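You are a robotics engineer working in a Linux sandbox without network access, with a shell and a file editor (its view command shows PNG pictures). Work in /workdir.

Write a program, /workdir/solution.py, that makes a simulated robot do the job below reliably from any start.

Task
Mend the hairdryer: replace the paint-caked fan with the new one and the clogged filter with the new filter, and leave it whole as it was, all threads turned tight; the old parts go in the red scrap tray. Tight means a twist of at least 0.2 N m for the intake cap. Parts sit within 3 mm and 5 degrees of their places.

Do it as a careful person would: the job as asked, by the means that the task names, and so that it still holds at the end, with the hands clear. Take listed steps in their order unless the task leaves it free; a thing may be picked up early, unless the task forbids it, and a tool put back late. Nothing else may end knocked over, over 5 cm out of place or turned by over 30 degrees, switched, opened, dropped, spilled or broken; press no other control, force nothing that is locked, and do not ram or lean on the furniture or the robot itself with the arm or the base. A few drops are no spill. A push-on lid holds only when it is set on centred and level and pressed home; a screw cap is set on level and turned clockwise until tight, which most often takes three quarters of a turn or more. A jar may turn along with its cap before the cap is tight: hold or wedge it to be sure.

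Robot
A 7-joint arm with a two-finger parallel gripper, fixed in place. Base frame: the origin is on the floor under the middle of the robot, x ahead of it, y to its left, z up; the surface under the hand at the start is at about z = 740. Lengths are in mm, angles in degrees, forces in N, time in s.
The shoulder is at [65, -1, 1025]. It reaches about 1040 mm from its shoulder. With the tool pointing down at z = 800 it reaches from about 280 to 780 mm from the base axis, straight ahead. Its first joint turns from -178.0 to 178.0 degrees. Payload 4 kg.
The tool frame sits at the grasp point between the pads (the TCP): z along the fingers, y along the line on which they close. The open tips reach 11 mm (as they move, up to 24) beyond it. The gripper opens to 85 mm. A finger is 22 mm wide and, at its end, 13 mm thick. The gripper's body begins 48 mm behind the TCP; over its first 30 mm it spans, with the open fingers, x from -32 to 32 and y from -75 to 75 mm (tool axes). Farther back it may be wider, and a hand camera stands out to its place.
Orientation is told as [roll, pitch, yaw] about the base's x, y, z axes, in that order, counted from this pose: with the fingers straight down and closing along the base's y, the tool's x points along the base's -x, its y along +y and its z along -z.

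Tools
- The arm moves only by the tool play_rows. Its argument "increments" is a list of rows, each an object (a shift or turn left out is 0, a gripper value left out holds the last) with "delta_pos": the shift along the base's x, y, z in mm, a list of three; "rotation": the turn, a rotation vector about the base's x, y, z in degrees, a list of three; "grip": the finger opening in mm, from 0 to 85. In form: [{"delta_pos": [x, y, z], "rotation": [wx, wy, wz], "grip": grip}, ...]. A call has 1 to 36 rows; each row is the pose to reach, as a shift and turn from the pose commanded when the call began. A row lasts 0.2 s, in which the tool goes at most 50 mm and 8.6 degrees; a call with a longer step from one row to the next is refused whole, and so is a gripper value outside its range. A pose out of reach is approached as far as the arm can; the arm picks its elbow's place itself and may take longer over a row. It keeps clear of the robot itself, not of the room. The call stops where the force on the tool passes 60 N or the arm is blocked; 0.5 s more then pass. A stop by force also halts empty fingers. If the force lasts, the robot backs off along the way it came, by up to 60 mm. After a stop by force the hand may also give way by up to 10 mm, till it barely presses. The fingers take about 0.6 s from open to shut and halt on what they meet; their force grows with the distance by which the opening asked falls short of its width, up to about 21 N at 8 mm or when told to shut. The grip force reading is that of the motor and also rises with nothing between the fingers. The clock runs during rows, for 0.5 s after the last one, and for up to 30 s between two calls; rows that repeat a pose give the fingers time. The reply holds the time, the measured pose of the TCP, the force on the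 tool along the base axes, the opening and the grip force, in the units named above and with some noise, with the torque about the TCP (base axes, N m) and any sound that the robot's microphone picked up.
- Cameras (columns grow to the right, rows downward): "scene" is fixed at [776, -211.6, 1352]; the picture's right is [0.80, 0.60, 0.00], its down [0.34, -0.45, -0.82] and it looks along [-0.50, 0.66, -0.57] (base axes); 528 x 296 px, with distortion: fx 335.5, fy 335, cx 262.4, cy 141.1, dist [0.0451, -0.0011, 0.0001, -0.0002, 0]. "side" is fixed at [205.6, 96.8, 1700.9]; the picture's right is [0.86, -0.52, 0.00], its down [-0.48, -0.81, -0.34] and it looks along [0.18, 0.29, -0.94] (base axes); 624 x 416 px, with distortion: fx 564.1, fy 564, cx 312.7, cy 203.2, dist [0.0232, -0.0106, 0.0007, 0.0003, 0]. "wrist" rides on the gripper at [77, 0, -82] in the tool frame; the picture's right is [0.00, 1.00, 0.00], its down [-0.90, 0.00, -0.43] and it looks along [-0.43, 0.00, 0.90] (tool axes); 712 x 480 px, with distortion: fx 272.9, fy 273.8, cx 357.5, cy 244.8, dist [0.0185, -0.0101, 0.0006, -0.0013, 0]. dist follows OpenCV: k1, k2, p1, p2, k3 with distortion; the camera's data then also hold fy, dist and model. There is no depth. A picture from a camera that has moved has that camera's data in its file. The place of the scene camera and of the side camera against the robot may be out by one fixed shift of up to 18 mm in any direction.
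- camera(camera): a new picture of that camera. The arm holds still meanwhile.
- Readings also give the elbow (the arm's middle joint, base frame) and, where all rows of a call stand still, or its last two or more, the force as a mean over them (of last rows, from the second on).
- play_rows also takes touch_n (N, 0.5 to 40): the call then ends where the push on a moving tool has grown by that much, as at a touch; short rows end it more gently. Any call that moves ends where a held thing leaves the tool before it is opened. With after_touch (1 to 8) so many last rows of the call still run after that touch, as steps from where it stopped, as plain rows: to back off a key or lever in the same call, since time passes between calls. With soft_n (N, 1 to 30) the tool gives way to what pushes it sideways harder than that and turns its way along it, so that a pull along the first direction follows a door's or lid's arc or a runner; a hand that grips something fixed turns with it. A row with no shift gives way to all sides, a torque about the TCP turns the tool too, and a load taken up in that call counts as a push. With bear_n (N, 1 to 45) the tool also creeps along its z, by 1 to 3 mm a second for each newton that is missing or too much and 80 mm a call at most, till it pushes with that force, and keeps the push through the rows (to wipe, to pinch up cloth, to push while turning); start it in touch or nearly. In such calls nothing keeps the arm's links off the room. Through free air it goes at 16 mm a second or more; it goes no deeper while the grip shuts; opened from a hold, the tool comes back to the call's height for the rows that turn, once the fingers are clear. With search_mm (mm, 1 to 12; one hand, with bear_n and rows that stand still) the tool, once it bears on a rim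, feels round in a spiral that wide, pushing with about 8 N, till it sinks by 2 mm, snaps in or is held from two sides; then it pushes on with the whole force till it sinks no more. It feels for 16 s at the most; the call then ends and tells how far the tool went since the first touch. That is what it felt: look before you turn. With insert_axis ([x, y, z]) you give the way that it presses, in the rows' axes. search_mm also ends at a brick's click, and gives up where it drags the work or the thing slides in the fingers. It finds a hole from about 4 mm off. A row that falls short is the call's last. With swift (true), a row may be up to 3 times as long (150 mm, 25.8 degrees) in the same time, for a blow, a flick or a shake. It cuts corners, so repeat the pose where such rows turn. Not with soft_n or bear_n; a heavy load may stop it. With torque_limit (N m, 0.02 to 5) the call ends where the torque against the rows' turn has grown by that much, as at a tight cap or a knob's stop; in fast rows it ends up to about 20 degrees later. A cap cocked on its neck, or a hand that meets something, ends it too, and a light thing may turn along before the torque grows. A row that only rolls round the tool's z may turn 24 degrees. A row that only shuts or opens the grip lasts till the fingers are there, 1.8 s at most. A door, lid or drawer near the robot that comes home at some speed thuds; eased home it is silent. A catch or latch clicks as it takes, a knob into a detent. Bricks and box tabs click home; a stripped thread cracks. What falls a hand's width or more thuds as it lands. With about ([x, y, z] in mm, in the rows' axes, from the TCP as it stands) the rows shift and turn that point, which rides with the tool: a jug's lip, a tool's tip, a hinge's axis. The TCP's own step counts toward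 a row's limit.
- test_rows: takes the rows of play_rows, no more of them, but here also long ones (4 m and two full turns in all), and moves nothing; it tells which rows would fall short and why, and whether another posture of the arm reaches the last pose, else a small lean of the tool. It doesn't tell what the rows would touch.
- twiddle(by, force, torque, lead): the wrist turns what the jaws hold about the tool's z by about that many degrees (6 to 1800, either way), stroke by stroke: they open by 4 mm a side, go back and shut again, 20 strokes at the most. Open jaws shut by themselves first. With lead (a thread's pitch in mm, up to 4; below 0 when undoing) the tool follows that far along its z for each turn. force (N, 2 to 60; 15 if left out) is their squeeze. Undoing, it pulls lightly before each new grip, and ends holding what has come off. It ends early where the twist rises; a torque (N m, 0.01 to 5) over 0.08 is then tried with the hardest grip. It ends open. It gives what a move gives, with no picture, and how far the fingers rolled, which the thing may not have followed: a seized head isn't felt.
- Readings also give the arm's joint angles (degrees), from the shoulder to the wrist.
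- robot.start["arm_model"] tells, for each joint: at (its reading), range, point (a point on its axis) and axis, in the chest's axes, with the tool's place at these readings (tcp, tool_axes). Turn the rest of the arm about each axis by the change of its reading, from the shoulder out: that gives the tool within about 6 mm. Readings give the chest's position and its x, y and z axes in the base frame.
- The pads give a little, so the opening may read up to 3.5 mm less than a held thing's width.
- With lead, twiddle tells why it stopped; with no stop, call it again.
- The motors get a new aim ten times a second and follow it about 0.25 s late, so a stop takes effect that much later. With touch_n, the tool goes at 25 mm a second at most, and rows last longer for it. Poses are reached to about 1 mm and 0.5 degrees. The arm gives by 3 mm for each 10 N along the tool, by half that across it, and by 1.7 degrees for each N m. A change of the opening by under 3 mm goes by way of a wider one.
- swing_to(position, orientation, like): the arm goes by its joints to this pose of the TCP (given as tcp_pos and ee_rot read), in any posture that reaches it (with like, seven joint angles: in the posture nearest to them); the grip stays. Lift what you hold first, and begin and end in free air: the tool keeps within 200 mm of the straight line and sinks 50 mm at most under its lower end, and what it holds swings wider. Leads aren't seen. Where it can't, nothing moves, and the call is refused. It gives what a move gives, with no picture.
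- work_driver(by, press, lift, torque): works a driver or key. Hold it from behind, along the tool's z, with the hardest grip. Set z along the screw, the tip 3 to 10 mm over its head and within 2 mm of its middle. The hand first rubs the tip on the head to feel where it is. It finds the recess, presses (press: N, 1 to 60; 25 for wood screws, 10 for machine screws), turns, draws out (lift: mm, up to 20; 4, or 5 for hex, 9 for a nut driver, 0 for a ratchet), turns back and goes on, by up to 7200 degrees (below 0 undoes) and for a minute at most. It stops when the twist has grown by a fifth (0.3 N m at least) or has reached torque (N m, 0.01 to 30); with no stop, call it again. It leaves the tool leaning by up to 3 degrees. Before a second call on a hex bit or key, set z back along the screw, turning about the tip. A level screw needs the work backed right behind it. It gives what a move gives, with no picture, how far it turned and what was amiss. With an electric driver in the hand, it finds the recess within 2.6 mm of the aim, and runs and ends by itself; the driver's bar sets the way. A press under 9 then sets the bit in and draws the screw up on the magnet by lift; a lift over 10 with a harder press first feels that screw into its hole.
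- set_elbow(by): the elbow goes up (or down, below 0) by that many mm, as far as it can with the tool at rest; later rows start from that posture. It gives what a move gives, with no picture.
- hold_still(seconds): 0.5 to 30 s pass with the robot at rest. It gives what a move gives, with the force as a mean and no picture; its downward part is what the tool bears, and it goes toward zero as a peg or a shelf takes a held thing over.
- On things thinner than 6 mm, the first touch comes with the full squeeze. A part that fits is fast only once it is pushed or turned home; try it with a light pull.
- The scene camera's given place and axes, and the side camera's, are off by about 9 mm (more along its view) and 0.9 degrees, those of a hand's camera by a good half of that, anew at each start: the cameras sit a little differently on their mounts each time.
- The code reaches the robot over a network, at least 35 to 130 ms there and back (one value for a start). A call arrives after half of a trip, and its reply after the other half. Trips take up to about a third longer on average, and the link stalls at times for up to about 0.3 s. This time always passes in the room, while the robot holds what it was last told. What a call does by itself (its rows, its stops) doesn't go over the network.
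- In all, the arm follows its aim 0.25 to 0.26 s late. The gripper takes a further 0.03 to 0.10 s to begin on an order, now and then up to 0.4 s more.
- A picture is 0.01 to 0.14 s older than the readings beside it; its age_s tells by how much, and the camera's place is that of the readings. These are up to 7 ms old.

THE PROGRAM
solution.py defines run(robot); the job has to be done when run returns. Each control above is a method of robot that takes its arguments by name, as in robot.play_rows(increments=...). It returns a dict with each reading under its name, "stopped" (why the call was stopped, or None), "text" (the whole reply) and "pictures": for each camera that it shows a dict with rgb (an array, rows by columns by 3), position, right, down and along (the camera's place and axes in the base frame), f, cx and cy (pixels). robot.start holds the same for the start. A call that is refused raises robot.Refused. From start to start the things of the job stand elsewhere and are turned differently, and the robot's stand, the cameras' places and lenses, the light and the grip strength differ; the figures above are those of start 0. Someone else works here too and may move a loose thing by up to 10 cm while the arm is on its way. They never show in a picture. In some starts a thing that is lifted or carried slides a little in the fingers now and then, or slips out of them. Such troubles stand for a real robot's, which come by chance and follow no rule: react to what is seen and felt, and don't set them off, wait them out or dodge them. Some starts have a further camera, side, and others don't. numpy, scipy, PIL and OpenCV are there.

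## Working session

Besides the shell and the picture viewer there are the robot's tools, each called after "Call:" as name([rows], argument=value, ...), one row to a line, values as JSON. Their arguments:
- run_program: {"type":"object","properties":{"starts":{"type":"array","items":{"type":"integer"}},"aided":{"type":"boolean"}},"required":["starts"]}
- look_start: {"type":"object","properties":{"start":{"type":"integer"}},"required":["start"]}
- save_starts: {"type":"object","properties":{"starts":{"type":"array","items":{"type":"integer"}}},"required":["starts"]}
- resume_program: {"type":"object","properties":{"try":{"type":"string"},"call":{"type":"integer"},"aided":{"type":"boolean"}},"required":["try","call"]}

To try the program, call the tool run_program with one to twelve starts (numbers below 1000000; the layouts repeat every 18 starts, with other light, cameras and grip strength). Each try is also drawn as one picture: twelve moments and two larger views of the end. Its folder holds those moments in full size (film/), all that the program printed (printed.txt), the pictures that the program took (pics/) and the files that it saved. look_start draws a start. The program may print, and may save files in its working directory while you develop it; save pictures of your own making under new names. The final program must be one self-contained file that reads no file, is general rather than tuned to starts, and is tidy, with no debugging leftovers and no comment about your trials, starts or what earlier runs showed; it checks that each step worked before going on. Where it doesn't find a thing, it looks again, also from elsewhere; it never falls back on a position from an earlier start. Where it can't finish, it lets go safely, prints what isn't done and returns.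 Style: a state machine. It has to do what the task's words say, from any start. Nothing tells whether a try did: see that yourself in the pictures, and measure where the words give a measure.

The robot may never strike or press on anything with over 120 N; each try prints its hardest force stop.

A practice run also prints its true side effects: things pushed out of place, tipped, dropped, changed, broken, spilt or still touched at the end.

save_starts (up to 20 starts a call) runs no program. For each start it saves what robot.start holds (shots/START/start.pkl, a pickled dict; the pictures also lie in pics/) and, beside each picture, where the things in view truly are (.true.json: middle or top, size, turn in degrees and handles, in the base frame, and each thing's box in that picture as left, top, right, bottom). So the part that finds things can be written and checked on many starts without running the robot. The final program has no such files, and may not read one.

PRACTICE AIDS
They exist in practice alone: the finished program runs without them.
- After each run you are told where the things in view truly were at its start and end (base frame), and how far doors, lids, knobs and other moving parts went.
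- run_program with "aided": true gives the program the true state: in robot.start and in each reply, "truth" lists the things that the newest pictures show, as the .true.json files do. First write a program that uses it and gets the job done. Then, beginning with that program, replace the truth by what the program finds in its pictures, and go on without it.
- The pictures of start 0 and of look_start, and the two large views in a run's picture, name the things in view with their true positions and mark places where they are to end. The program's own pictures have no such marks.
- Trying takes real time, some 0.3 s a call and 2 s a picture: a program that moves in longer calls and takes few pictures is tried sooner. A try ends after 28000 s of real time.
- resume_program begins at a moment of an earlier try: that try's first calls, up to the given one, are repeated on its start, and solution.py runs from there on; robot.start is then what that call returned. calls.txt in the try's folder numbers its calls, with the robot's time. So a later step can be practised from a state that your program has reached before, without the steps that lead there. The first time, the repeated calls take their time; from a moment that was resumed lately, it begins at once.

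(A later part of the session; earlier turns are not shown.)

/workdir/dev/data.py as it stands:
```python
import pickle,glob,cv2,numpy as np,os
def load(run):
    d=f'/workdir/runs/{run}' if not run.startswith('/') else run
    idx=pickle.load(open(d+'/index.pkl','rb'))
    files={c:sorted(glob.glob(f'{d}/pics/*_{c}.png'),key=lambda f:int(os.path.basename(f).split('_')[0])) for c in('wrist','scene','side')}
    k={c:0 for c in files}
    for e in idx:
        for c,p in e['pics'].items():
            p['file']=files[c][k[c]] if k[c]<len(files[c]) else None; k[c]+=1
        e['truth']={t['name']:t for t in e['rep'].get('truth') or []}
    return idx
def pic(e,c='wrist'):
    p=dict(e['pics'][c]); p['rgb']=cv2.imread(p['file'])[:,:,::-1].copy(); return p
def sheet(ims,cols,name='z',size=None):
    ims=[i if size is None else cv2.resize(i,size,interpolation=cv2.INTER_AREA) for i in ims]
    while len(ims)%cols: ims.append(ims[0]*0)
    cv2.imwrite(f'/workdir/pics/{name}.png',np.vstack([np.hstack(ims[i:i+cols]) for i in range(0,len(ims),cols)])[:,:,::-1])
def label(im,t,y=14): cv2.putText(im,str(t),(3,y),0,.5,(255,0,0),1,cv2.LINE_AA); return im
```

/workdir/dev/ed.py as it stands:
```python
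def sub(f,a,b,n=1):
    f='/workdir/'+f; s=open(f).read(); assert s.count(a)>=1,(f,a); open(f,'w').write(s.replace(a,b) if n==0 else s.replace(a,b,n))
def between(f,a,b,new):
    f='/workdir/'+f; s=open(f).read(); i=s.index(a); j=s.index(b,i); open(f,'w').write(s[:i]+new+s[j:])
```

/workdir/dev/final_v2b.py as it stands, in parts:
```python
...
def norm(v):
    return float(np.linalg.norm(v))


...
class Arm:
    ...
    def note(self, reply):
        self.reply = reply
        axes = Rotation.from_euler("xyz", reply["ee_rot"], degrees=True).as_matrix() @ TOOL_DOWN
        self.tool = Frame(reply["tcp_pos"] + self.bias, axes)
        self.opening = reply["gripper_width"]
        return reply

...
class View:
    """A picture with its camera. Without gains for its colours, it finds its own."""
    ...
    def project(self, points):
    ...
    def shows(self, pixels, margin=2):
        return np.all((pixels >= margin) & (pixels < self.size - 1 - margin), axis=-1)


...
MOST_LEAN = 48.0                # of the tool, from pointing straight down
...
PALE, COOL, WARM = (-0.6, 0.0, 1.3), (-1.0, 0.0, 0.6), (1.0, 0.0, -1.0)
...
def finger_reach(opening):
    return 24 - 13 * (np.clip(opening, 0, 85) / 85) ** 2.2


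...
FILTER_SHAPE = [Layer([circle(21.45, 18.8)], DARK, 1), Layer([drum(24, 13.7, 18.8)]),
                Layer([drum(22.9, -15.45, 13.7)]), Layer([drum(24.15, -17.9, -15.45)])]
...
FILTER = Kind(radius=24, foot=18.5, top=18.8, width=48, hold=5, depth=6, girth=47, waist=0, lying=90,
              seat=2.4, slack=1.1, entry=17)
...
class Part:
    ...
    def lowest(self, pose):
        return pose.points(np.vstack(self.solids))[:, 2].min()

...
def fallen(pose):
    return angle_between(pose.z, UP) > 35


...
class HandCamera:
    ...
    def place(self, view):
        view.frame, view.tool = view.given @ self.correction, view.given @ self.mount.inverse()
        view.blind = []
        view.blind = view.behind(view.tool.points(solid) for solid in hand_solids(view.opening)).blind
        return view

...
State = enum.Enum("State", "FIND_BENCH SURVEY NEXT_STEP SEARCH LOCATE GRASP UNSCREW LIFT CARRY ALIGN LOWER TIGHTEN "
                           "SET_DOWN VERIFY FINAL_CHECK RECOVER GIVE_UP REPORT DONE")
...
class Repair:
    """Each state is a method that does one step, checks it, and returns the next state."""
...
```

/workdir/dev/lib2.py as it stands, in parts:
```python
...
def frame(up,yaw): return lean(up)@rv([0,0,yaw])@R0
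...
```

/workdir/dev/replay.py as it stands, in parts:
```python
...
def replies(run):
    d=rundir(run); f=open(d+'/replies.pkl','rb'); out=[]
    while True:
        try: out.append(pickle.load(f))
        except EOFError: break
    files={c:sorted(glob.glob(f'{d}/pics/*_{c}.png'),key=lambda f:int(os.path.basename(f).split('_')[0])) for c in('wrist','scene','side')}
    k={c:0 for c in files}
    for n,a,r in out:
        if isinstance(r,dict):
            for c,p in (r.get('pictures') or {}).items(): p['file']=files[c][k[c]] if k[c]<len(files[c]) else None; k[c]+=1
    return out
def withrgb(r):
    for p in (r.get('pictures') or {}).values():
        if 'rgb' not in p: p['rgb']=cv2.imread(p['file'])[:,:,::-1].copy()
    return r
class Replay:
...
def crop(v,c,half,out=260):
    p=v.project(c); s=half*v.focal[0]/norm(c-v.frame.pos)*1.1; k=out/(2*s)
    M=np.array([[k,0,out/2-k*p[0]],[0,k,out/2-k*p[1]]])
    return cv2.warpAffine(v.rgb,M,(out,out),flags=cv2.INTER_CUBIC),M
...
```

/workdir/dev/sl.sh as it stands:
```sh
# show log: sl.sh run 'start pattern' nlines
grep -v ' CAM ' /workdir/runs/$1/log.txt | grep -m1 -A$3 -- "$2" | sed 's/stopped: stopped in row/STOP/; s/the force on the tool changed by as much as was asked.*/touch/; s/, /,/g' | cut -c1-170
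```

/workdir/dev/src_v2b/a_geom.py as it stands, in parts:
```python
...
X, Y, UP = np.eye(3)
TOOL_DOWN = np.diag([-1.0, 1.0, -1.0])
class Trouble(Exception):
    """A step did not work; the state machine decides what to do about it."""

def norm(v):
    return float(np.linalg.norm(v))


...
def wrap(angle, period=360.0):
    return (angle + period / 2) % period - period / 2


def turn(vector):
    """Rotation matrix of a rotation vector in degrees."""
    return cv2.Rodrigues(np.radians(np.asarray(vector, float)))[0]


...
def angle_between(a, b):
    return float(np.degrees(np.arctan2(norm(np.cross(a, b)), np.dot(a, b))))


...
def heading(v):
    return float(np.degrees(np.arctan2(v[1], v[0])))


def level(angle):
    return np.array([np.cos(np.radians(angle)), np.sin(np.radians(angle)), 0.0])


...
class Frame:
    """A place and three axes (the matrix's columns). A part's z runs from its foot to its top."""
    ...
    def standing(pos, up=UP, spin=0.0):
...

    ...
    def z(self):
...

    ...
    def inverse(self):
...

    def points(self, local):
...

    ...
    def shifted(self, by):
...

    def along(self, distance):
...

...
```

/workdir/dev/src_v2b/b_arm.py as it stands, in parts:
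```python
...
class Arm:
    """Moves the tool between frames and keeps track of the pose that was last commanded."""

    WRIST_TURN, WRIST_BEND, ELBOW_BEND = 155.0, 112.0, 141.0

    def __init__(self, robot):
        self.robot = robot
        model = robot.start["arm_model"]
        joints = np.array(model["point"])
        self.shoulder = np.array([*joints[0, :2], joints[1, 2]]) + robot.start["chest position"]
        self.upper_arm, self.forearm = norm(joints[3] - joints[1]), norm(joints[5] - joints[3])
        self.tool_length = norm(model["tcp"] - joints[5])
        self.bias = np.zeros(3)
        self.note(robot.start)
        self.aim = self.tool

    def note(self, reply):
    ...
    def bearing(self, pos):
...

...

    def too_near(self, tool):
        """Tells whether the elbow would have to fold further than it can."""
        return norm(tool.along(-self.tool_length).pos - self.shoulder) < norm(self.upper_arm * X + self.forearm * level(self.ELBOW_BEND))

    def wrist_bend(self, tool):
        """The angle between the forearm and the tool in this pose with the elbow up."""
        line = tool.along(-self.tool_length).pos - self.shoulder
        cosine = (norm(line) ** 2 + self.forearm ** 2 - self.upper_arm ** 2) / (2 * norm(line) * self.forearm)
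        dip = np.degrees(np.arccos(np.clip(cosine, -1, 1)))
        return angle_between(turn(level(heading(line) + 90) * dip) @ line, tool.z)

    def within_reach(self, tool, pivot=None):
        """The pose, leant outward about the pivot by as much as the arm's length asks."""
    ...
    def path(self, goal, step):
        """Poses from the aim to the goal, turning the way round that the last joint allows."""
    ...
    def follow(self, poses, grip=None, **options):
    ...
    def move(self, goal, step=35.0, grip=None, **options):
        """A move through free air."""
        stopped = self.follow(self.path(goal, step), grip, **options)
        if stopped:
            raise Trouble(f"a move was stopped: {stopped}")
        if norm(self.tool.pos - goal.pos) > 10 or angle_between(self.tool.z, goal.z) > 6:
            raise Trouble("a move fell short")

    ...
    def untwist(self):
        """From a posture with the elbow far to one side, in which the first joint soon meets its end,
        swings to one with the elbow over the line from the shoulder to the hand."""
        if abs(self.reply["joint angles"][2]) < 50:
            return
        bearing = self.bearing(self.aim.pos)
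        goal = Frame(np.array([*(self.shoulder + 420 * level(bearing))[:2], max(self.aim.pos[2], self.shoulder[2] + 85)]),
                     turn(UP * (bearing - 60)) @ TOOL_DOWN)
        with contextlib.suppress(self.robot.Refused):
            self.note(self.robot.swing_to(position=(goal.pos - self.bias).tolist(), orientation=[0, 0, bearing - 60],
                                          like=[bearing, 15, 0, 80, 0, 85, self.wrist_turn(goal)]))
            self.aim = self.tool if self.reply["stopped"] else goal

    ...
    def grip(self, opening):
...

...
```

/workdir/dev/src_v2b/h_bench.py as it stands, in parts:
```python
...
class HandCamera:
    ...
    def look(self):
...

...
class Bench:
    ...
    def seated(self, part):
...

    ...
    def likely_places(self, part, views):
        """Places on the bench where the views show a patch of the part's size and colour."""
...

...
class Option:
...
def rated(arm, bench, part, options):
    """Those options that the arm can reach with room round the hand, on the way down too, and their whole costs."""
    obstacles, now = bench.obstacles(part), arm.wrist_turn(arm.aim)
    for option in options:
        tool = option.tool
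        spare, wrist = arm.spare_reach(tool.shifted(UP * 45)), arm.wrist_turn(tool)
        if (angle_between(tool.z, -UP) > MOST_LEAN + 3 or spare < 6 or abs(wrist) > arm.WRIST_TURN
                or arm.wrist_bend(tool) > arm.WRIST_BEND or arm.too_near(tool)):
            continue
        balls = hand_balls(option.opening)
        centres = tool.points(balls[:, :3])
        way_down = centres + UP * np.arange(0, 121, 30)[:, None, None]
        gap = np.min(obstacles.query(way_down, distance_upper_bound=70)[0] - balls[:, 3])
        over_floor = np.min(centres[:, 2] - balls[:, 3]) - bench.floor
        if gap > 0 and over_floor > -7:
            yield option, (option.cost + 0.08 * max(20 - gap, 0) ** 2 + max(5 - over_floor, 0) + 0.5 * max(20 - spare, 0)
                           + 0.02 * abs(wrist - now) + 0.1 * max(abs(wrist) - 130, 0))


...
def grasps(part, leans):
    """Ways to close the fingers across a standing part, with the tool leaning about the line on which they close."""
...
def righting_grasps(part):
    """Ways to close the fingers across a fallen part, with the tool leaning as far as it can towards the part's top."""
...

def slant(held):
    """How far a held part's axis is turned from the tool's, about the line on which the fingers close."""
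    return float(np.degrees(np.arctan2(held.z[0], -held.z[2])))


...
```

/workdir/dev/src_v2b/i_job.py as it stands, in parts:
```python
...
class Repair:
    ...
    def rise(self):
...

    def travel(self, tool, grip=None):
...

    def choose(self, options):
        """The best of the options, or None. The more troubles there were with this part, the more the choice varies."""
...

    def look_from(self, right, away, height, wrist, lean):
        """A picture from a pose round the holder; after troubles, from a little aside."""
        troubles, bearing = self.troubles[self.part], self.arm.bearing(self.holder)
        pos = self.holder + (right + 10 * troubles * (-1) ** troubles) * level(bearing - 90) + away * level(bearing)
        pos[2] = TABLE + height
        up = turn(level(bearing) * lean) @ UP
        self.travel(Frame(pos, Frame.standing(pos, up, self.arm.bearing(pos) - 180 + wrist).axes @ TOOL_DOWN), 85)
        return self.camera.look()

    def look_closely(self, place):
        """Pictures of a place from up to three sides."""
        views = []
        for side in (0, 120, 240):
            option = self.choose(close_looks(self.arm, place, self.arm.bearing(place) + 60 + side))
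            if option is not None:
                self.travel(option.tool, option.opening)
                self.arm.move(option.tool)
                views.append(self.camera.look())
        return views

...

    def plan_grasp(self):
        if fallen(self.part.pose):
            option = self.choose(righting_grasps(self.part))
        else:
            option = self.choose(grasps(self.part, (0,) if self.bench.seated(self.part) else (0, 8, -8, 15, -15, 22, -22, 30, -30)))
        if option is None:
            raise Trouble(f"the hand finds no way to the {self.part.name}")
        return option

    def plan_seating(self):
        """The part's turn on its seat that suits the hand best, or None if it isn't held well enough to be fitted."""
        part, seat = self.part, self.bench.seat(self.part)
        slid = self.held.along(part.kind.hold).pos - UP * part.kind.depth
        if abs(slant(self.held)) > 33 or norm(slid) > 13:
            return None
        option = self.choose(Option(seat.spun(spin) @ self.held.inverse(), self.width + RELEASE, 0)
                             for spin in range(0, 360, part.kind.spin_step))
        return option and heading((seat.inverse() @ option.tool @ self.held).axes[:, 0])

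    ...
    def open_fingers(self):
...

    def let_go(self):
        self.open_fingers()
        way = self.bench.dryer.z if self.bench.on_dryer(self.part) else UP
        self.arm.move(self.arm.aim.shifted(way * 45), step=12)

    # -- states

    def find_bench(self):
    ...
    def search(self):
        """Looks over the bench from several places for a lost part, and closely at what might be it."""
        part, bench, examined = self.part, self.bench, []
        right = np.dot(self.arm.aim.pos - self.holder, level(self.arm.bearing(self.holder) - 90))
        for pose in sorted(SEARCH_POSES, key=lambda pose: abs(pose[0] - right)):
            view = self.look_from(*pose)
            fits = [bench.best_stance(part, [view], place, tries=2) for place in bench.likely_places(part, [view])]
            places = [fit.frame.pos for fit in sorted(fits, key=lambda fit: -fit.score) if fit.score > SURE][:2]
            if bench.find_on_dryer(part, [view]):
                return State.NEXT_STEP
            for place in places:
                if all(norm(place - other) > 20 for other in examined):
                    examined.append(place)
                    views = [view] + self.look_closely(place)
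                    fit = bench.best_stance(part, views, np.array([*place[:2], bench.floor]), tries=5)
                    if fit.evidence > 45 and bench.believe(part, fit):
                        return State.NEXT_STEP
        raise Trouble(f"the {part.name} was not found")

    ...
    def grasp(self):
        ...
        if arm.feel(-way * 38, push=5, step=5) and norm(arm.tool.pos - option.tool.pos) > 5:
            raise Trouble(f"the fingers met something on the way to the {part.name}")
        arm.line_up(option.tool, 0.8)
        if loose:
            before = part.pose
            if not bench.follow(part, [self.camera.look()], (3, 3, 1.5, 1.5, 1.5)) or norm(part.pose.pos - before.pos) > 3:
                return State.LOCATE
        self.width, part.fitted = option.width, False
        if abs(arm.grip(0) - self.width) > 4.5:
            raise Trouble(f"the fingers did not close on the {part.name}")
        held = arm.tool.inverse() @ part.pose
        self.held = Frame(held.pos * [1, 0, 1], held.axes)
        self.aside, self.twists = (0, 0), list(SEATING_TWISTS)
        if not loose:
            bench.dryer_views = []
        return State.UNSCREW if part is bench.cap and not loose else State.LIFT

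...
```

```bash
cd /workdir/dev; OMP_NUM_THREADS=1 python drops.py 029; cd ..; grep -h -B1 "fell short" runs/029*/log.txt | grep -v '^!!\|^--' | sed 's/.*p=\(\[[^]]*\]\).*r=\(\[[^]]*\]\).*j4=/\1 \2 j4=/; s/out of reach, approached as far as the arm can://' | cut -c1-190 | awk '!s[substr($0,1,12)]++' | head -24
```

```text
start300 29 intake cap 1.23 ([49.0, 429.0, 29.0], 90) sear !a_move_fell_short') sear !a_move_fell_short') sear !it_was_not_found') sear !a_move_fell_short') sear !a_move_fell_short') sear !a_move_fell_short') sear !a_move_fell_short') give repo
start301 41 clogged filter 0.69 ([519.0, 411.0, 909.0], 17) sear next LGL SV
start301 75 paint-caked fan 0.78 ([601.0, 420.0, 13.0], 123) sear !it_was_not_foun sear !it_was_not_foun sear !it_was_not_foun sear !it_was_not_foun sear !it_was_not_foun sear !it_was_not_foun sear !it_was_not_foun give next
start301 409 new filter 1.13 ([576.0, 598.0, 764.0], 90) sear next loca !the_hand_finds_no_way_to_the_new loca !the_hand_finds_no_way_to_the_new loca !the_hand_finds_no_way_to_the_new loca !the_hand_finds_no_way_to_the_new loca !the_hand_finds_no_way_to_the_new loca !the_hand_finds_no_way_to_the_new loca !the_hand_f
start302 27 intake cap 1.13 ([98.0, 377.0, 24.0], 180) sear !a_move_fell_short') sear !a_move_fell_short') sear next loca !it_is_not_where_it_w sear !a_move_fell_short') sear !it_was_not_found') sear !a_move_fell_short') sear next loca !it_is_not_where_it_w give repo
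start303 49 clogged filter 0.80 ([450.0, 416.0, 903.0], 2) sear next LGL SV
start303 82 paint-caked fan 0.86 ([234.0, -1267.0, 13.0], 123) sear !it_was_not_foun sear !it_was_not_foun sear !it_was_not_foun sear !a_move_fell_short') sear !it_was_not_foun sear !it_was_not_foun sear !a_move_fell_short') give next
start303 325 intake cap 0.63 ([365.0, 552.0, 770.0], 0) sear next LGL CAL tigh veri next
start304 25 intake cap 1.62 ([424.0, 675.0, 775.0], 90) sear next
start304 58 clogged filter 1.64 ([613.0, 403.0, 768.0], 180) sear next
start304 109 new fan 0.60 ([240.0, 665.0, 759.0], 0) sear next LGL CAL veri next
start304 173 new filter 0.89 ([389.0, 784.0, 764.0], 180) sear next LGL carr alig !the_dryer_is_not_seen_in_its_hol reco SV loca gras loca !it_is_not_where_it_w sear !it_was_not_found') sear !it_was_not_found') sear next loca !it_is_not_where_it_w sear !it_was_not_found') sear !it_was_not_found') give repo
start305 42 clogged filter 1.69 ([738.0, 329.0, 758.0], 180) sear next loca !it_is_not_where_ sear !a_move_fell_short') sear next LGL SV
start305 302 paint-caked fan 0.75 ([257.0, 474.0, 759.0], 0) sear next LGL SV
start305 356 new fan 1.24 ([304.0, 689.0, 759.0], 0) sear next LGL CAL veri next
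start305 422 new filter 1.31 ([322.0, 643.0, 770.0], 90) sear next LGL carr SV sear next LGL CAL veri next
start306 42 intake cap 1.56 ([227.0, 494.0, 775.0], 90) sear next
start306 73 clogged filter 1.30 ([397.0, -108.0, 24.0], 90) sear !a_move_fell_short') sear !a_move_fell_short') sear !a_move_fell_short') sear !a_move_fell_short') sear !a_move_fell_short') sear !a_move_fell_short') sear !a_move_fell_short') give next !a_move_fell_short') !a_move_fell_short') !a_move_fell_short') !a_mo
start307 41 clogged filter 0.71 ([486.0, 523.0, 903.0], 2) sear next LGL SV
start307 75 paint-caked fan 1.00 ([578.0, 552.0, 759.0], 123) sear next loca !the_hand_finds_no_way_to_the_pai loca !the_hand_finds_no_way_to_the_pai loca !the_hand_finds_no_way_to_the_pai loca !the_hand_finds_no_way_to_the_pai loca !the_hand_finds_no_way_to_the_pai loca !the_hand_finds_no_way_to_the_pai loca !the_hand_f
start307 138 new fan 0.84 ([290.0, 554.0, 759.0], 0) sear next LGL CAL veri next
[20.0, 251.6, 969.9] [0.2, -0.2, 9.9] j4=123.4 j7=91.5  row 14 (row 14: the arm would meet the robot's body; short by 4.0 mm and 7.0 degrees)
[29.4, 245.8, 946.2] [-0.3, 0.3, 15.6] j4=128.4 j7=98.0  row 1 (row 1: the arm would meet the robot's body; short by 12.0 mm and 0.0 degrees)
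[35.9, 269.5, 969.5] [0.0, 0.3, -26.8] j4=123.0 j7=137.2  row 9 (row 9: the arm would meet the robot's body; short by 7.0 mm and 6.0 degrees)
[0.7, 269.7, 969.6] [0.0, -0.1, -2.7] j4=122.1 j7=153.1  row 8 (row 8: the arm would meet the robot's body; short by 7.0 mm and 6.0 degrees)
[54.0, 267.9, 969.0] [0.1, 0.0, -31.3] j4=123.4 j7=134.4  row 12 (row 12: the arm would meet the robot's body; short by 5.0 mm and 8.0 degrees)
[-26.2, 284.4, 1011.6] [0.1, -0.3, -19.2] j4=113.6 j7=120.8  row 9 (row 9: the arm would meet the robot's body; short by 6.0 mm and 4.0 degrees)
[41.5, 167.3, 981.4] [0.0, 0.3, 179.7] j4=131.7 j7=-91.6  row 18 (row 18: the arm would meet the robot's body; short by 7.0 mm and 1.0 degrees)
[34.1, 203.1, 973.2] [0.3, -0.1, -155.9] j4=129.1 j7=-73.1  row 12 (row 12: the arm would meet the robot's body; short by 32.0 mm and 1.0 degrees)
[28.6, 146.8, 967.6] [0.1, 0.0, 154.2] j4=134.7 j7=-64.1  row 1 (row 1: the arm would meet the robot's body; short by 6.0 mm and 6.0 degrees)
[31.6, 179.9, 979.2] [0.0, 0.3, -157.7] j4=129.8 j7=-33.3  row 20 (row 20: the arm would meet the robot's body; short by 9.0 mm and 1.0 degrees)
[103.0, 119.9, 998.0] [0.1, 0.1, 179.8] j4=132.9 j7=-74.9  row 15 (row 15: the arm would meet the robot's body; short by 27.0 mm and 2.0 degrees)
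[104.4, 119.0, 987.1] [0.1, 0.2, -13.6] j4=134.7 j7=95.8  row 1 (row 1: the arm would meet the robot's body; short by 5.0 mm and 8.0 degrees)
[-78.8, 265.4, 968.9] [0.3, 0.1, -4.9] j4=116.1 j7=15.5  row 9 (row 9: the arm would meet the robot's body; short by 4.0 mm and 7.0 degrees)
[21.5, 220.7, 974.3] [-0.1, 0.4, -144.2] j4=126.0 j7=-54.6  row 16 (row 16: the arm would meet the robot's body; short by 10.0 mm and 4.0 degrees)
[-60.7, 260.1, 966.9] [0.0, -0.1, -23.2] j4=117.9 j7=4.7  row 7 (row 7: the arm would meet the robot's body; short by 5.0 mm and 8.0 degrees)
[23.6, 222.2, 975.5] [0.2, -0.1, -142.7] j4=125.2 j7=-69.5  row 16 (row 16: the arm would meet the robot's body; short by 14.0 mm and 5.0 degrees)
[18.4, 218.5, 984.6] [0.1, -0.1, -122.8] j4=124.2 j7=-24.2  row 5 (row 5: the arm would meet the robot's body; short by 10.0 mm and 7.0 degrees)
[34.8, 186.4, 995.9] [0.3, 0.1, -153.8] j4=126.5 j7=-42.8  row 4 (row 4: the arm would meet the robot's body; short by 7.0 mm and 5.0 degrees)
[41.9, 173.8, 974.8] [-0.4, 0.4, -177.9] j4=132.8 j7=-100.6  row 15 (row 15: the arm would meet the robot's body; short by 33.0 mm and 4.0 degrees)
[28.3, 156.9, 997.8] [0.1, 0.1, 179.0] j4=130.9 j7=-127.7  row 4 (row 4: the arm would meet the robot's body; short by 11.0 mm and 8.0 degrees)
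[304.0, 304.6, 976.3] [-0.1, -1.6, 133.0] j4=104.0 j7=-139.6  row 10 (row 10: joint 1 at its end (1 is at the shoulder); short by 20.0 mm and 3.0 degrees)
[312.5, 307.1, 975.6] [-0.4, -1.9, 131.6] j4=103.2 j7=-143.9  row 1 (row 1: joint 1 at its end (1 is at the shoulder); short by 19.0 mm and 3.0 degrees)
[318.6, 309.4, 976.1] [-0.8, -2.2, 136.0] j4=102.4 j7=-133.4  row 1 (row 1: joint 1 at its end (1 is at the shoulder); short by 2.0 mm and 3.0 degrees)
[322.0, 310.9, 976.2] [-0.9, -2.3, 136.4] j4=101.8 j7=-133.1  row 1 (row 1: joint 1 at its end (1 is at the shoulder); short by 20.0 mm and 4.0 degrees)
```

```bash
cd /workdir/dev; cat > v2.py <<'E'
from replay import *
def surveyed(run):
    rob=Replay(run,14); R=Repair(rob); R.next_step=lambda:State.DONE
    try: R.run()
    except Stop: pass
    return R
def views_of(run):
    """all wrist views of a run, calibrated by its survey"""
    R=surveyed(run)
    out=[]; truth={}; n=0; last=None
    for name,a,r in replies(run):
        if not isinstance(r,dict): continue
        for t in r.get('truth') or []: truth[t['name']]=t
        if 'gripper_width' in r: last=r
        if name!='start': n+=1
        if name=='camera' and 'wrist' in r['pictures']: out.append((n,r,last['gripper_width'],dict(truth),{t['name'] for t in r.get('truth') or []}))
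    def get(i):
        n,r,w,t,seen=out[i]; v=View(withrgb(r)['pictures']['wrist'],R.camera.gains); v.opening=w; v.n=n; v.truth=t; v.seen=seen
        return R.camera.place(v)
    return R,out,get
E
cat > t34.py <<'E'
from v2 import *
ims=[]
for run,part,n0,n1,k in (('029_start304','new filter',173,205,6),('029_start304','new filter',215,300,6),('029_start301','new filter',409,440,3),('029_start307','paint-caked fan',75,110,3),('029_start305','clogged filter',255,290,6)):
    R,out,get=views_of(run); c=0
    for i,o in enumerate(out):
        if n0<o[0]<n1 and part in o[4] and c<k:
            v=get(i); t=v.truth[part]; p=np.array(t['centre'])
            if not v.shows(v.project(p),15): continue
            ims.append(label(crop(v,p,60 if k==3 else 38,210)[0],f"{run[9:]} n{v.n} t{t['tilt']} d{norm(p-v.frame.pos):.0f}")); c+=1
    while c<k: ims.append(ims[0]*0); c+=1
sheet(ims,6)
E
OMP_NUM_THREADS=1 python t34.py; cd ..; grep -v ' CAM ' runs/029_start305/log.txt | grep -A22  '== LIFT clogged filter call 2' | sed 's/stopped: stopped in row/STOP/; s/the force on the tool changed by as much as was asked.*/touch/; s/, /,/g' | cut -c1-170
```

```text
== LIFT clogged filter call 277 cpu 76
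278 play [3] t=590.4 p=[736.8,328.4,801.8] r=[-0.9,14.9,-120.0] F=[0.2,0.6,-0.3] w=48.1 j4=39.7 j7=56.7 
== SET_DOWN clogged filter call 278 cpu 76
279 play [8] t=593.0 p=[736.7,327.7,998.3] r=[1.7,17.7,-119.6] F=[-0.1,-0.3,-1.5] w=48.1 j4=22.8 j7=45.9 
280 play [7] t=595.0 p=[526.2,389.1,998.5] r=[-3.2,14.9,-110.7] F=[0.6,-1.4,0.0] w=48.1 j4=69.2 j7=59.6 
    fit look_with_part clogged filter v1 0.94 111 [525.2 389.9 984.3] tilt 2.7/-16 ch [-0.6  0.1  0.3 -0.  -0.1 -0. ] TRUE [526.0,390.0,985.0] 178
    fit follow_tray tray v1 0.90 97 [500.5 365.9 744.4] tilt 0.0/-33 ch [ 1.4 -0.1  0.  -0.   0.  -1.6] 
282 play [7] t=597.7 p=[525.3,391.3,825.8] r=[-3.3,14.9,-110.7] F=[0.6,-1.1,0.5] w=48.1 j4=83.3 j7=72.7 
283 play {'n': 7,'touch_n': 3} t=599.6 p=[525.6,390.9,790.7] r=[-3.3,14.9,-110.7] F=[-0.1,-0.5,-0.2] w=48.1 j4=84.4 j7=75.7 
284 play {'n': 13,'touch_n': 2.5} t=601.6 p=[526.5,391.1,782.7] r=[-3.3,14.9,-110.7] F=[-0.8,-1.2,0.0] w=48.1 j4=84.5 j7=76.2 stopped in row 7: touch
285 play [1] t=602.5 p=[526.6,391.0,782.6] r=[-3.3,14.9,-110.7] F=[0.01,-0.15,-0.05] w=58.3 j4=84.4 j7=76.2 
286 play [4] t=603.9 p=[525.4,390.5,828.5] r=[-3.2,14.9,-110.7] F=[-0.4,-0.7,0.3] w=58.3 j4=83.3 j7=72.4 
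== VERIFY clogged filter call 286 cpu 77
    fit follow clogged filter v1 0.93 112 [526.2 392.3 768.5] tilt 0.2/-73 ch [ 0.8  0.2  0.  -1.  -2.4  0. ] TRUE [527.0,392.0,768.0] 180
== NEXT_STEP clogged filter call 287 cpu 77
== LOCATE paint-caked fan call 287 cpu 77
288 play [6] t=606.0 p=[525.6,391.2,968.1] r=[-3.2,14.9,-110.7] F=[1.0,0.2,0.0] w=58.3 j4=72.5 j7=61.5 
289 play [7] t=607.9 p=[347.7,526.1,968.2] r=[-1.0,1.3,-85.0] F=[-0.2,0.1,-0.2] w=36.5 j4=58.3 j7=53.5 
    fit follow_dryer dryer v1 0.84 201 [342.9 522.7 900.5] tilt 1.7/-50 ch [ 0.   0.1  0.  -0.   0.   0.1] 
    fit follow_dryer dryer v2 0.83 431 [342.9 522.7 900.5] tilt 1.7/-48 ch [ 0.1  0.   0.  -0.   0.1 -0. ] 
    fit fit_on_seat paint-caked fan v1 0.71 92 [343.3 522.8 902.6] tilt 1.6/-47 ch [ 0.2  0.3 -0.1 -0.1 -0.1  0.2] TRUE [344.0,522.0,904.0] 2
== GRASP paint-caked fan call 290 cpu 77
291 play [1] t=609.1 p=[348.4,526.0,965.5] r=[-1.2,1.4,-85.0] F=[-0.3,-0.2,1.0] w=36.5 j4=58.5 j7=53.7 
```

View /workdir/pics/z.png

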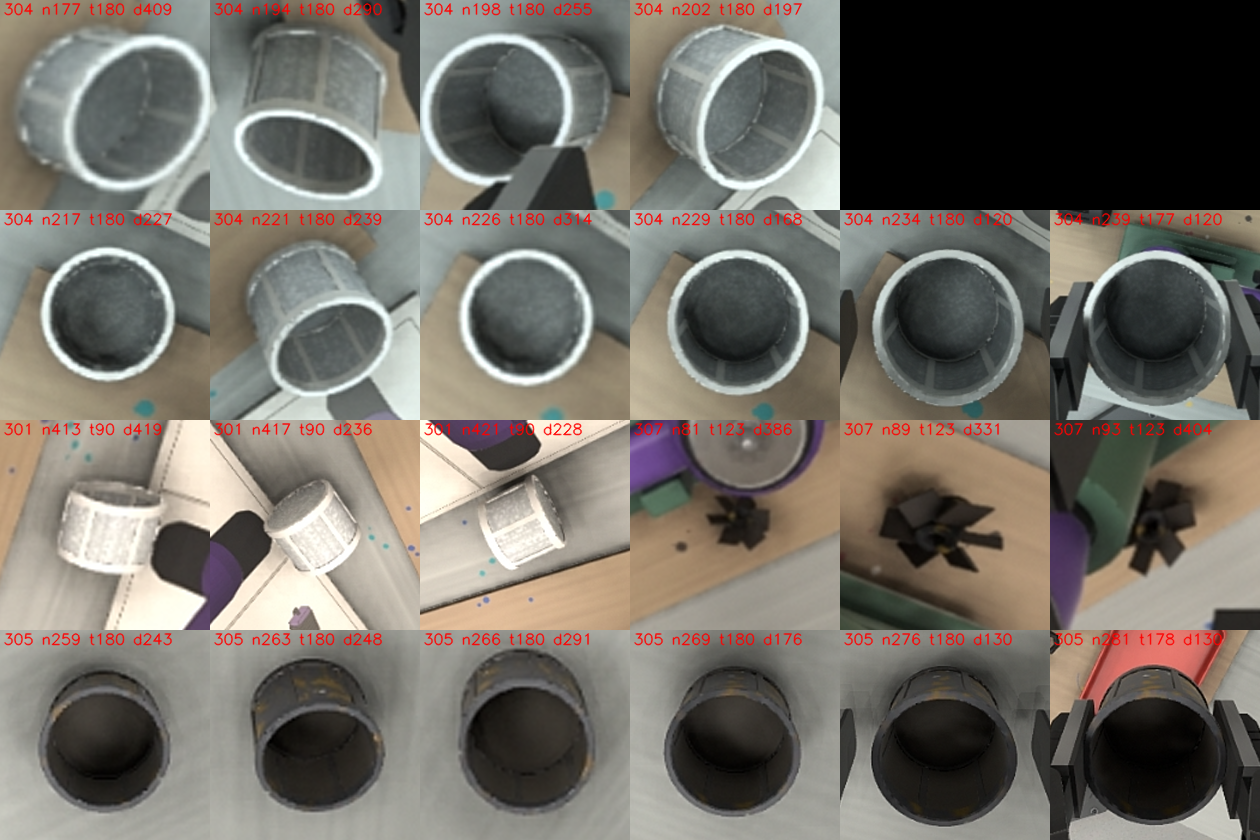

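```bash
cd /workdir/dev; python - <<'E'
from ed import *
sub('src/a_geom.py','''def norm(v):''','''class OutOfReach(Trouble):
    pass


def norm(v):''')
sub('src/b_arm.py','''            raise Trouble("a move fell short")''','''            self.aim = self.tool
            raise OutOfReach("a move fell short")''')
between('src/b_arm.py','    def too_near','    def wrist_bend','''    def too_near(self, pos):
        return norm((pos - self.shoulder)[:2]) < self.LEAST_REACH

''')
sub('src/b_arm.py','WRIST_TURN, WRIST_BEND, ELBOW_BEND = 155.0, 112.0, 141.0','WRIST_TURN, WRIST_BEND, LEAST_REACH = 155.0, 112.0, 290.0')
sub('src/h_bench.py','arm.too_near(tool)','arm.too_near(tool.pos)')
sub('src/b_arm.py','''        bearing = self.bearing(self.aim.pos)
        goal = Frame(np.array([*(self.shoulder + 420 * level(bearing))[:2], max(self.aim.pos[2], self.shoulder[2] + 85)]),
                     turn(UP * (bearing - 60)) @ TOOL_DOWN)
''','''        bearing, climb = self.bearing(self.aim.pos), max(self.shoulder[2] + 85 - self.aim.pos[2], 0)
        goal = Frame(np.array([*(self.shoulder + 420 * level(bearing))[:2], self.aim.pos[2] + climb]),
                     turn(UP * (bearing - 60)) @ TOOL_DOWN)
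        if climb > 50:
            self.follow(self.path(self.within_reach(self.aim.shifted(UP * climb)), 35))
''')
sub('src/i_job.py','''        self.open_fingers()
        self.rise()
        return State.NEXT_STEP
''','''        self.open_fingers()
        with contextlib.suppress(OutOfReach):
            self.rise()
        arm.untwist()
        return State.NEXT_STEP
''')
sub('src/i_job.py','''        self.travel(Frame(pos, Frame.standing(pos, up, self.arm.bearing(pos) - 180 + wrist).axes @ TOOL_DOWN), 85)
''','''        with contextlib.suppress(OutOfReach):
            self.travel(Frame(pos, Frame.standing(pos, up, self.arm.bearing(pos) - 180 + wrist).axes @ TOOL_DOWN), 85)
''')
sub('src/i_job.py','''                self.travel(option.tool, option.opening)
                self.arm.move(option.tool)
                views.append(self.camera.look())
''','''                with contextlib.suppress(OutOfReach):
                    self.travel(option.tool, option.opening)
                    self.arm.move(option.tool)
                views.append(self.camera.look())
''')
sub('src/i_job.py','''for place in bench.likely_places(part, [view])]
''','''for place in bench.likely_places(part, [view])
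                    if not self.arm.too_near(place)]
''')
between('src/i_job.py','    def plan_grasp','    def plan_seating','''    def plan_grasp(self):
        part, bench = self.part, self.bench
        if fallen(part.pose):
            option = self.choose(righting_grasps(part)) or self.choose(clearing_grasps(part))
        else:
            option = self.choose(grasps(part, (0,) if bench.seated(part) else (0, 8, -8, 15, -15, 22, -22, 30, -30)))
        if option is None:
            part.pose = None
            raise Trouble(f"the hand finds no way to the {part.name}")
        return option

''')
sub('src/i_job.py','if abs(slant(self.held)) > 33 or','if angle_between(self.held.z, -UP) > 33 or')
sub('src/i_job.py','''        if abs(arm.grip(0) - self.width) > 4.5:''','''        if abs(arm.grip(0) - self.width) > (0.45 * self.width if fallen(part.pose) else 4.5):''')
between('src/h_bench.py','def slant(held)','XXXX' ,'') if False else None
s=open('/workdir/src/h_bench.py').read(); i=s.index('def slant(held)')
s=s[:i]+'''def clearing_grasps(part):
    """Ways to take a fallen part from any side, where it lies too near something to be righted."""
    corners = part.pose.points(np.vstack(part.solids)) - part.pose.pos
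    for way, lean, (margin, cost) in itertools.product(range(0, 360, 10), (0, 15, -15, 30, -30), ((18, 0), (8, 8))):
        axes = turn(UP * (heading(part.pose.z) + way)) @ turn(Y * lean) @ TOOL_DOWN
        across = corners @ axes[:, 1]
        width = np.ptp(across)
        tool = Frame(part.pose.pos + axes[:, 1] * (across.min() + width / 2), axes).along(9 - finger_reach(width))
        if width + margin <= 85:
            yield Option(tool, width + margin, cost + 0.3 * abs(lean) + 0.5 * abs(wrap(way, 90)), width)


def placings(part, held, opening, places):
    """Ways to set the held part down at one of the places: upright, or as nearly so as the tool can
    bring it by leaning about the line on which the fingers close."""
    slant = np.degrees(np.arctan2(held.z[0], -held.z[2]))
    for lean, spin in itertools.product({np.clip(slant, -most, most) for most in (MOST_LEAN, 35, 15)}, range(0, 360, 20)):
        tool = Frame(np.zeros(3), turn(UP * spin) @ turn(Y * lean) @ TOOL_DOWN)
        pose = tool @ held
        foot, tilt = [*pose.pos[:2], part.lowest(pose)], angle_between(pose.z, UP)
        for place, cost in places:
            yield Option(tool.shifted(place - foot), opening, cost + 2 * tilt + 0.1 * abs(lean))
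'''
open('/workdir/src/h_bench.py','w').write(s)
E
python - <<'E'
import sys; sys.path.insert(0,'/workdir/dev')
from replay import *
part=Part('f',FILTER,FILTER_SHAPE,PALE); part.pose=Frame.standing([400,400,764.])
for o in grasps(part,(22,)):
    held=o.tool.inverse()@part.pose; break
for o in list(placings(part,held,50,[(np.array([300,300,746.]),0)]))[::18]: print((o.tool@held).pos,(o.tool@held).z,o.cost)
E
cd ..; sh mk.sh collect
```

```text
[300.  300.  763.9] [0. 0. 1.] 2.200000000000001
[300.   300.   766.71] [-0.12  0.    0.99] 15.499999999999998
```

Call:
run_program(starts=[310,311,312,313,314,315,316,317], aided=true)

```text
start 310: the program ran to its end; ended at 307 s after 150 calls; force stops 0; side effects: td old filter on the floor; td cap on the floor; td old filter was dropped, not set down; td old fan was dropped, not set down; picture: runs/030_start310/film.png
truly, at the start (base frame, mm): new fan middle [223.0, 354.0, 759.0], turned 101.0 degrees; new filter middle [204.0, 587.0, 764.0], turned 114.0 degrees; intake cap middle [309.0, 417.0, 901.0], turned -45.0 degrees; clogged filter middle [309.0, 417.0, 903.0], turned -45.0 degrees; red scrap tray top [465.0, 260.0, 750.0], turned -45.0 degrees; travel hairdryer middle [345.0, 381.0, 833.0], turned -45.0 degrees
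truly, at the end (base frame, mm): new fan middle [259.0, 572.0, 759.0], turned 100.0 degrees; new filter middle [149.0, 520.0, 764.0], turned 125.0 degrees; intake cap middle [-298.0, 157.0, 24.0], turned 160.0 degrees; paint-caked fan middle [472.0, 252.0, 763.0], turned -46.0 degrees; clogged filter middle [87.0, 482.0, 24.0], turned -142.0 degrees; red scrap tray top [465.0, 260.0, 750.0], turned -45.0 degrees; scrap tray middle [465.0, 260.0, 757.0], turned -45.0 degrees; travel hairdryer middle [345.0, 381.0, 833.0], turned -44.0 degrees; iron holder middle [327.0, 398.0, 803.0], turned -45.0 degrees; repair board middle [331.0, 395.0, 743.0], turned -45.0 degrees; hairdryer leaflet middle [526.0, 632.0, 873.0], turned -39.0 degrees
calls 150 pics 41 t 306.8 cpu 25

start 311: the program ran to its end; ended at 325 s after 162 calls; force stops 0; side effects: td cap on the floor; td old filter was dropped, not set down; td old fan was dropped, not set down; picture: runs/030_start311/film.png
truly, at the start (base frame, mm): new fan middle [155.0, 471.0, 757.0], turned -82.0 degrees; new filter middle [349.0, 477.0, 764.0], turned -87.0 degrees; intake cap middle [379.0, 346.0, 901.0], turned -45.0 degrees; clogged filter middle [379.0, 346.0, 903.0], turned -45.0 degrees; red scrap tray top [536.0, 190.0, 750.0], turned -45.0 degrees; travel hairdryer middle [415.0, 310.0, 833.0], turned -45.0 degrees; iron holder middle [398.0, 327.0, 803.0], turned -45.0 degrees; repair board middle [402.0, 324.0, 743.0], turned -45.0 degrees; scrap tray middle [536.0, 190.0, 757.0], turned -45.0 degrees
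truly, at the end (base frame, mm): new fan middle [348.0, 181.0, 756.0], turned -73.0 degrees; new filter middle [301.0, 483.0, 764.0], turned -83.0 degrees; intake cap middle [-736.0, 483.0, 29.0], turned 153.0 degrees; paint-caked fan middle [279.0, 552.0, 759.0], turned -44.0 degrees; clogged filter middle [237.0, 413.0, 770.0], turned -51.0 degrees; red scrap tray top [536.0, 190.0, 750.0], turned -45.0 degrees; travel hairdryer middle [416.0, 311.0, 833.0], turned -44.0 degrees; iron holder middle [398.0, 327.0, 803.0], turned -45.0 degrees; repair board middle [402.0, 324.0, 743.0], turned -45.0 degrees; hairdryer leaflet middle [640.0, 498.0, 873.0], turned -56.0 degrees
calls 162 pics 41 t 325.1 cpu 22

start 312: the program ran to its end; ended at 341 s after 169 calls; force stops 0; side effects: td old fan was dropped, not set down; picture: runs/030_start312/film.png
truly, at the start (base frame, mm): new fan middle [219.0, 359.0, 759.0], turned -127.0 degrees; new filter middle [218.0, 444.0, 764.0], turned 136.0 degrees; intake cap middle [344.0, 382.0, 901.0], turned -45.0 degrees; clogged filter middle [344.0, 382.0, 903.0], turned -45.0 degrees; red scrap tray top [501.0, 225.0, 750.0], turned -45.0 degrees; travel hairdryer middle [380.0, 346.0, 833.0], turned -45.0 degrees; iron holder middle [363.0, 363.0, 803.0], turned -45.0 degrees; repair board middle [366.0, 359.0, 743.0], turned -45.0 degrees
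truly, at the end (base frame, mm): new fan middle [177.0, 457.0, 759.0], turned -128.0 degrees; new filter middle [213.0, 607.0, 762.0], turned -112.0 degrees; intake cap middle [349.0, 660.0, 777.0], turned 75.0 degrees; paint-caked fan middle [486.0, 170.0, 763.0], turned 122.0 degrees; clogged filter middle [508.0, 258.0, 774.0], turned 47.0 degrees; red scrap tray top [501.0, 225.0, 750.0], turned -45.0 degrees; scrap tray middle [501.0, 225.0, 757.0], turned -45.0 degrees; travel hairdryer middle [380.0, 346.0, 833.0], turned -44.0 degrees; iron holder middle [363.0, 363.0, 803.0], turned -45.0 degrees; repair board middle [366.0, 359.0, 743.0], turned -45.0 degrees; hairdryer leaflet middle [528.0, 629.0, 873.0], turned -50.0 degrees
calls 169 pics 44 t 340.5 cpu 22

start 313: the program ran to its end; ended at 360 s after 173 calls; force stops 0; side effects: td old filter was dropped, not set down; picture: runs/030_start313/film.png
truly, at the start (base frame, mm): new fan middle [146.0, 441.0, 759.0], turned -9.0 degrees; new filter middle [272.0, 530.0, 764.0], turned -150.0 degrees; intake cap middle [309.0, 417.0, 901.0], turned -45.0 degrees; clogged filter middle [309.0, 417.0, 903.0], turned -45.0 degrees; red scrap tray top [465.0, 260.0, 750.0], turned -45.0 degrees; travel hairdryer middle [345.0, 381.0, 833.0], turned -45.0 degrees; iron holder middle [327.0, 398.0, 803.0], turned -45.0 degrees; repair board middle [331.0, 395.0, 743.0], turned -45.0 degrees
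truly, at the end (base frame, mm): new fan middle [282.0, 573.0, 759.0], turned 5.0 degrees; new filter middle [163.0, 508.0, 770.0], turned -87.0 degrees; intake cap middle [40.0, 556.0, 764.0], turned -50.0 degrees; paint-caked fan middle [445.0, 184.0, 764.0], turned 24.0 degrees; clogged filter middle [462.0, 268.0, 768.0], turned -51.0 degrees; red scrap tray top [465.0, 260.0, 750.0], turned -45.0 degrees; scrap tray middle [465.0, 260.0, 757.0], turned -45.0 degrees; travel hairdryer middle [345.0, 381.0, 833.0], turned -45.0 degrees; iron holder middle [327.0, 398.0, 803.0], turned -45.0 degrees; repair board middle [331.0, 395.0, 743.0], turned -45.0 degrees; hairdryer leaflet middle [505.0, 593.0, 873.0], turned -41.0 degrees
calls 173 pics 44 t 360.0 cpu 22

start 314: the program ran to its end; ended at 347 s after 166 calls; force stops 0; side effects: td old fan was dropped, not set down; td old filter was dropped, not set down; picture: runs/030_start314/film.png
truly, at the start (base frame, mm): new fan middle [245.0, 411.0, 759.0], turned -52.0 degrees; new filter middle [174.0, 458.0, 764.0], turned -63.0 degrees; intake cap middle [344.0, 452.0, 901.0], turned -45.0 degrees; clogged filter middle [344.0, 452.0, 903.0], turned -45.0 degrees; red scrap tray top [501.0, 296.0, 750.0], turned -45.0 degrees; scrap tray middle [501.0, 296.0, 757.0], turned -45.0 degrees; travel hairdryer middle [380.0, 416.0, 833.0], turned -45.0 degrees
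truly, at the end (base frame, mm): new fan middle [318.0, 584.0, 759.0], turned -54.0 degrees; new filter middle [229.0, 618.0, 764.0], turned -59.0 degrees; intake cap middle [284.0, 751.0, 764.0], turned 147.0 degrees; paint-caked fan middle [221.0, 533.0, 759.0], turned -38.0 degrees; clogged filter middle [509.0, 500.0, 758.0], turned 3.0 degrees; red scrap tray top [501.0, 296.0, 750.0], turned -45.0 degrees; travel hairdryer middle [380.0, 417.0, 833.0], turned -44.0 degrees; iron holder middle [363.0, 433.0, 803.0], turned -45.0 degrees; repair board middle [366.0, 430.0, 743.0], turned -45.0 degrees; scrap tray middle [501.0, 296.0, 757.0], turned -45.0 degrees; hairdryer leaflet middle [618.0, 600.0, 873.0], turned -40.0 degrees
calls 166 pics 44 t 346.7 cpu 23

start 315: the program ran to its end; ended at 335 s after 171 calls; force stops 0; side effects: td old filter was dropped, not set down; picture: runs/030_start315/film.png
truly, at the start (base frame, mm): new fan middle [381.0, 561.0, 759.0], turned 156.0 degrees; new filter middle [296.0, 484.0, 764.0], turned -1.0 degrees; intake cap middle [415.0, 452.0, 901.0], turned -45.0 degrees; clogged filter middle [415.0, 452.0, 903.0], turned -45.0 degrees; red scrap tray top [571.0, 296.0, 750.0], turned -45.0 degrees; travel hairdryer middle [451.0, 416.0, 833.0], turned -45.0 degrees; iron holder middle [433.0, 433.0, 803.0], turned -45.0 degrees; scrap tray middle [571.0, 296.0, 757.0], turned -45.0 degrees; repair board middle [437.0, 430.0, 743.0], turned -45.0 degrees
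truly, at the end (base frame, mm): new fan middle [252.0, 504.0, 759.0], turned 154.0 degrees; new filter middle [152.0, 549.0, 762.0], turned 150.0 degrees; intake cap middle [437.0, 649.0, 764.0], turned 52.0 degrees; paint-caked fan middle [280.0, 610.0, 759.0], turned -43.0 degrees; clogged filter middle [392.0, 692.0, 764.0], turned -117.0 degrees; red scrap tray top [571.0, 296.0, 750.0], turned -45.0 degrees; travel hairdryer middle [451.0, 416.0, 833.0], turned -45.0 degrees; iron holder middle [434.0, 433.0, 803.0], turned -45.0 degrees; repair board middle [437.0, 430.0, 743.0], turned -45.0 degrees; hairdryer leaflet middle [622.0, 671.0, 873.0], turned -36.0 degrees
calls 171 pics 44 t 335.2 cpu 21

start 316: the program ran to its end; ended at 296 s after 145 calls; force stops 0; side effects: td filter on the floor; td old fan on the floor; td old fan was dropped, not set down; picture: runs/030_start316/film.png
truly, at the start (base frame, mm): new fan middle [268.0, 467.0, 759.0], turned 145.0 degrees; new filter middle [282.0, 543.0, 762.0], turned -51.0 degrees; intake cap middle [450.0, 346.0, 901.0], turned -45.0 degrees; clogged filter middle [450.0, 346.0, 903.0], turned -45.0 degrees; red scrap tray top [607.0, 189.0, 750.0], turned -45.0 degrees; travel hairdryer middle [486.0, 310.0, 833.0], turned -45.0 degrees; iron holder middle [469.0, 327.0, 803.0], turned -45.0 degrees
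truly, at the end (base frame, mm): new fan middle [227.0, 430.0, 759.0], turned 10.0 degrees; new filter middle [-785.0, 476.0, 24.0], turned -10.0 degrees; intake cap middle [135.0, 503.0, 769.0], turned -125.0 degrees; paint-caked fan middle [-178.0, 444.0, 13.0], turned 153.0 degrees; clogged filter middle [627.0, 181.0, 774.0], turned -108.0 degrees; red scrap tray top [607.0, 190.0, 750.0], turned -45.0 degrees; travel hairdryer middle [486.0, 310.0, 833.0], turned -45.0 degrees; iron holder middle [469.0, 327.0, 803.0], turned -45.0 degrees; repair board middle [472.0, 324.0, 743.0], turned -45.0 degrees
calls 145 pics 38 t 295.7 cpu 20

start 317: the program ran to its end; ended at 324 s after 162 calls; force stops 0; side effects: none; picture: runs/030_start317/film.png
truly, at the start (base frame, mm): new fan middle [211.0, 600.0, 757.0], turned -66.0 degrees; new filter middle [290.0, 622.0, 764.0], turned 83.0 degrees; intake cap middle [450.0, 488.0, 901.0], turned -45.0 degrees; clogged filter middle [450.0, 488.0, 903.0], turned -45.0 degrees; red scrap tray top [607.0, 331.0, 750.0], turned -45.0 degrees
truly, at the end (base frame, mm): new fan middle [270.0, 585.0, 759.0], turned -68.0 degrees; new filter middle [347.0, 578.0, 764.0], turned 83.0 degrees; intake cap middle [157.0, 759.0, 764.0], turned -139.0 degrees; paint-caked fan middle [397.0, 664.0, 759.0], turned -45.0 degrees; clogged filter middle [494.0, 441.0, 883.0], turned -50.0 degrees; red scrap tray top [607.0, 331.0, 750.0], turned -45.0 degrees; travel hairdryer middle [486.0, 452.0, 833.0], turned -44.0 degrees; iron holder middle [469.0, 469.0, 803.0], turned -45.0 degrees; repair board middle [472.0, 465.0, 743.0], turned -45.0 degrees; hairdryer leaflet middle [713.0, 620.0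, 873.0], turned -45.0 degrees; scrap tray middle [607.0, 331.0, 757.0], turned -45.0 degrees
calls 162 pics 44 t 323.6 cpu 21
```

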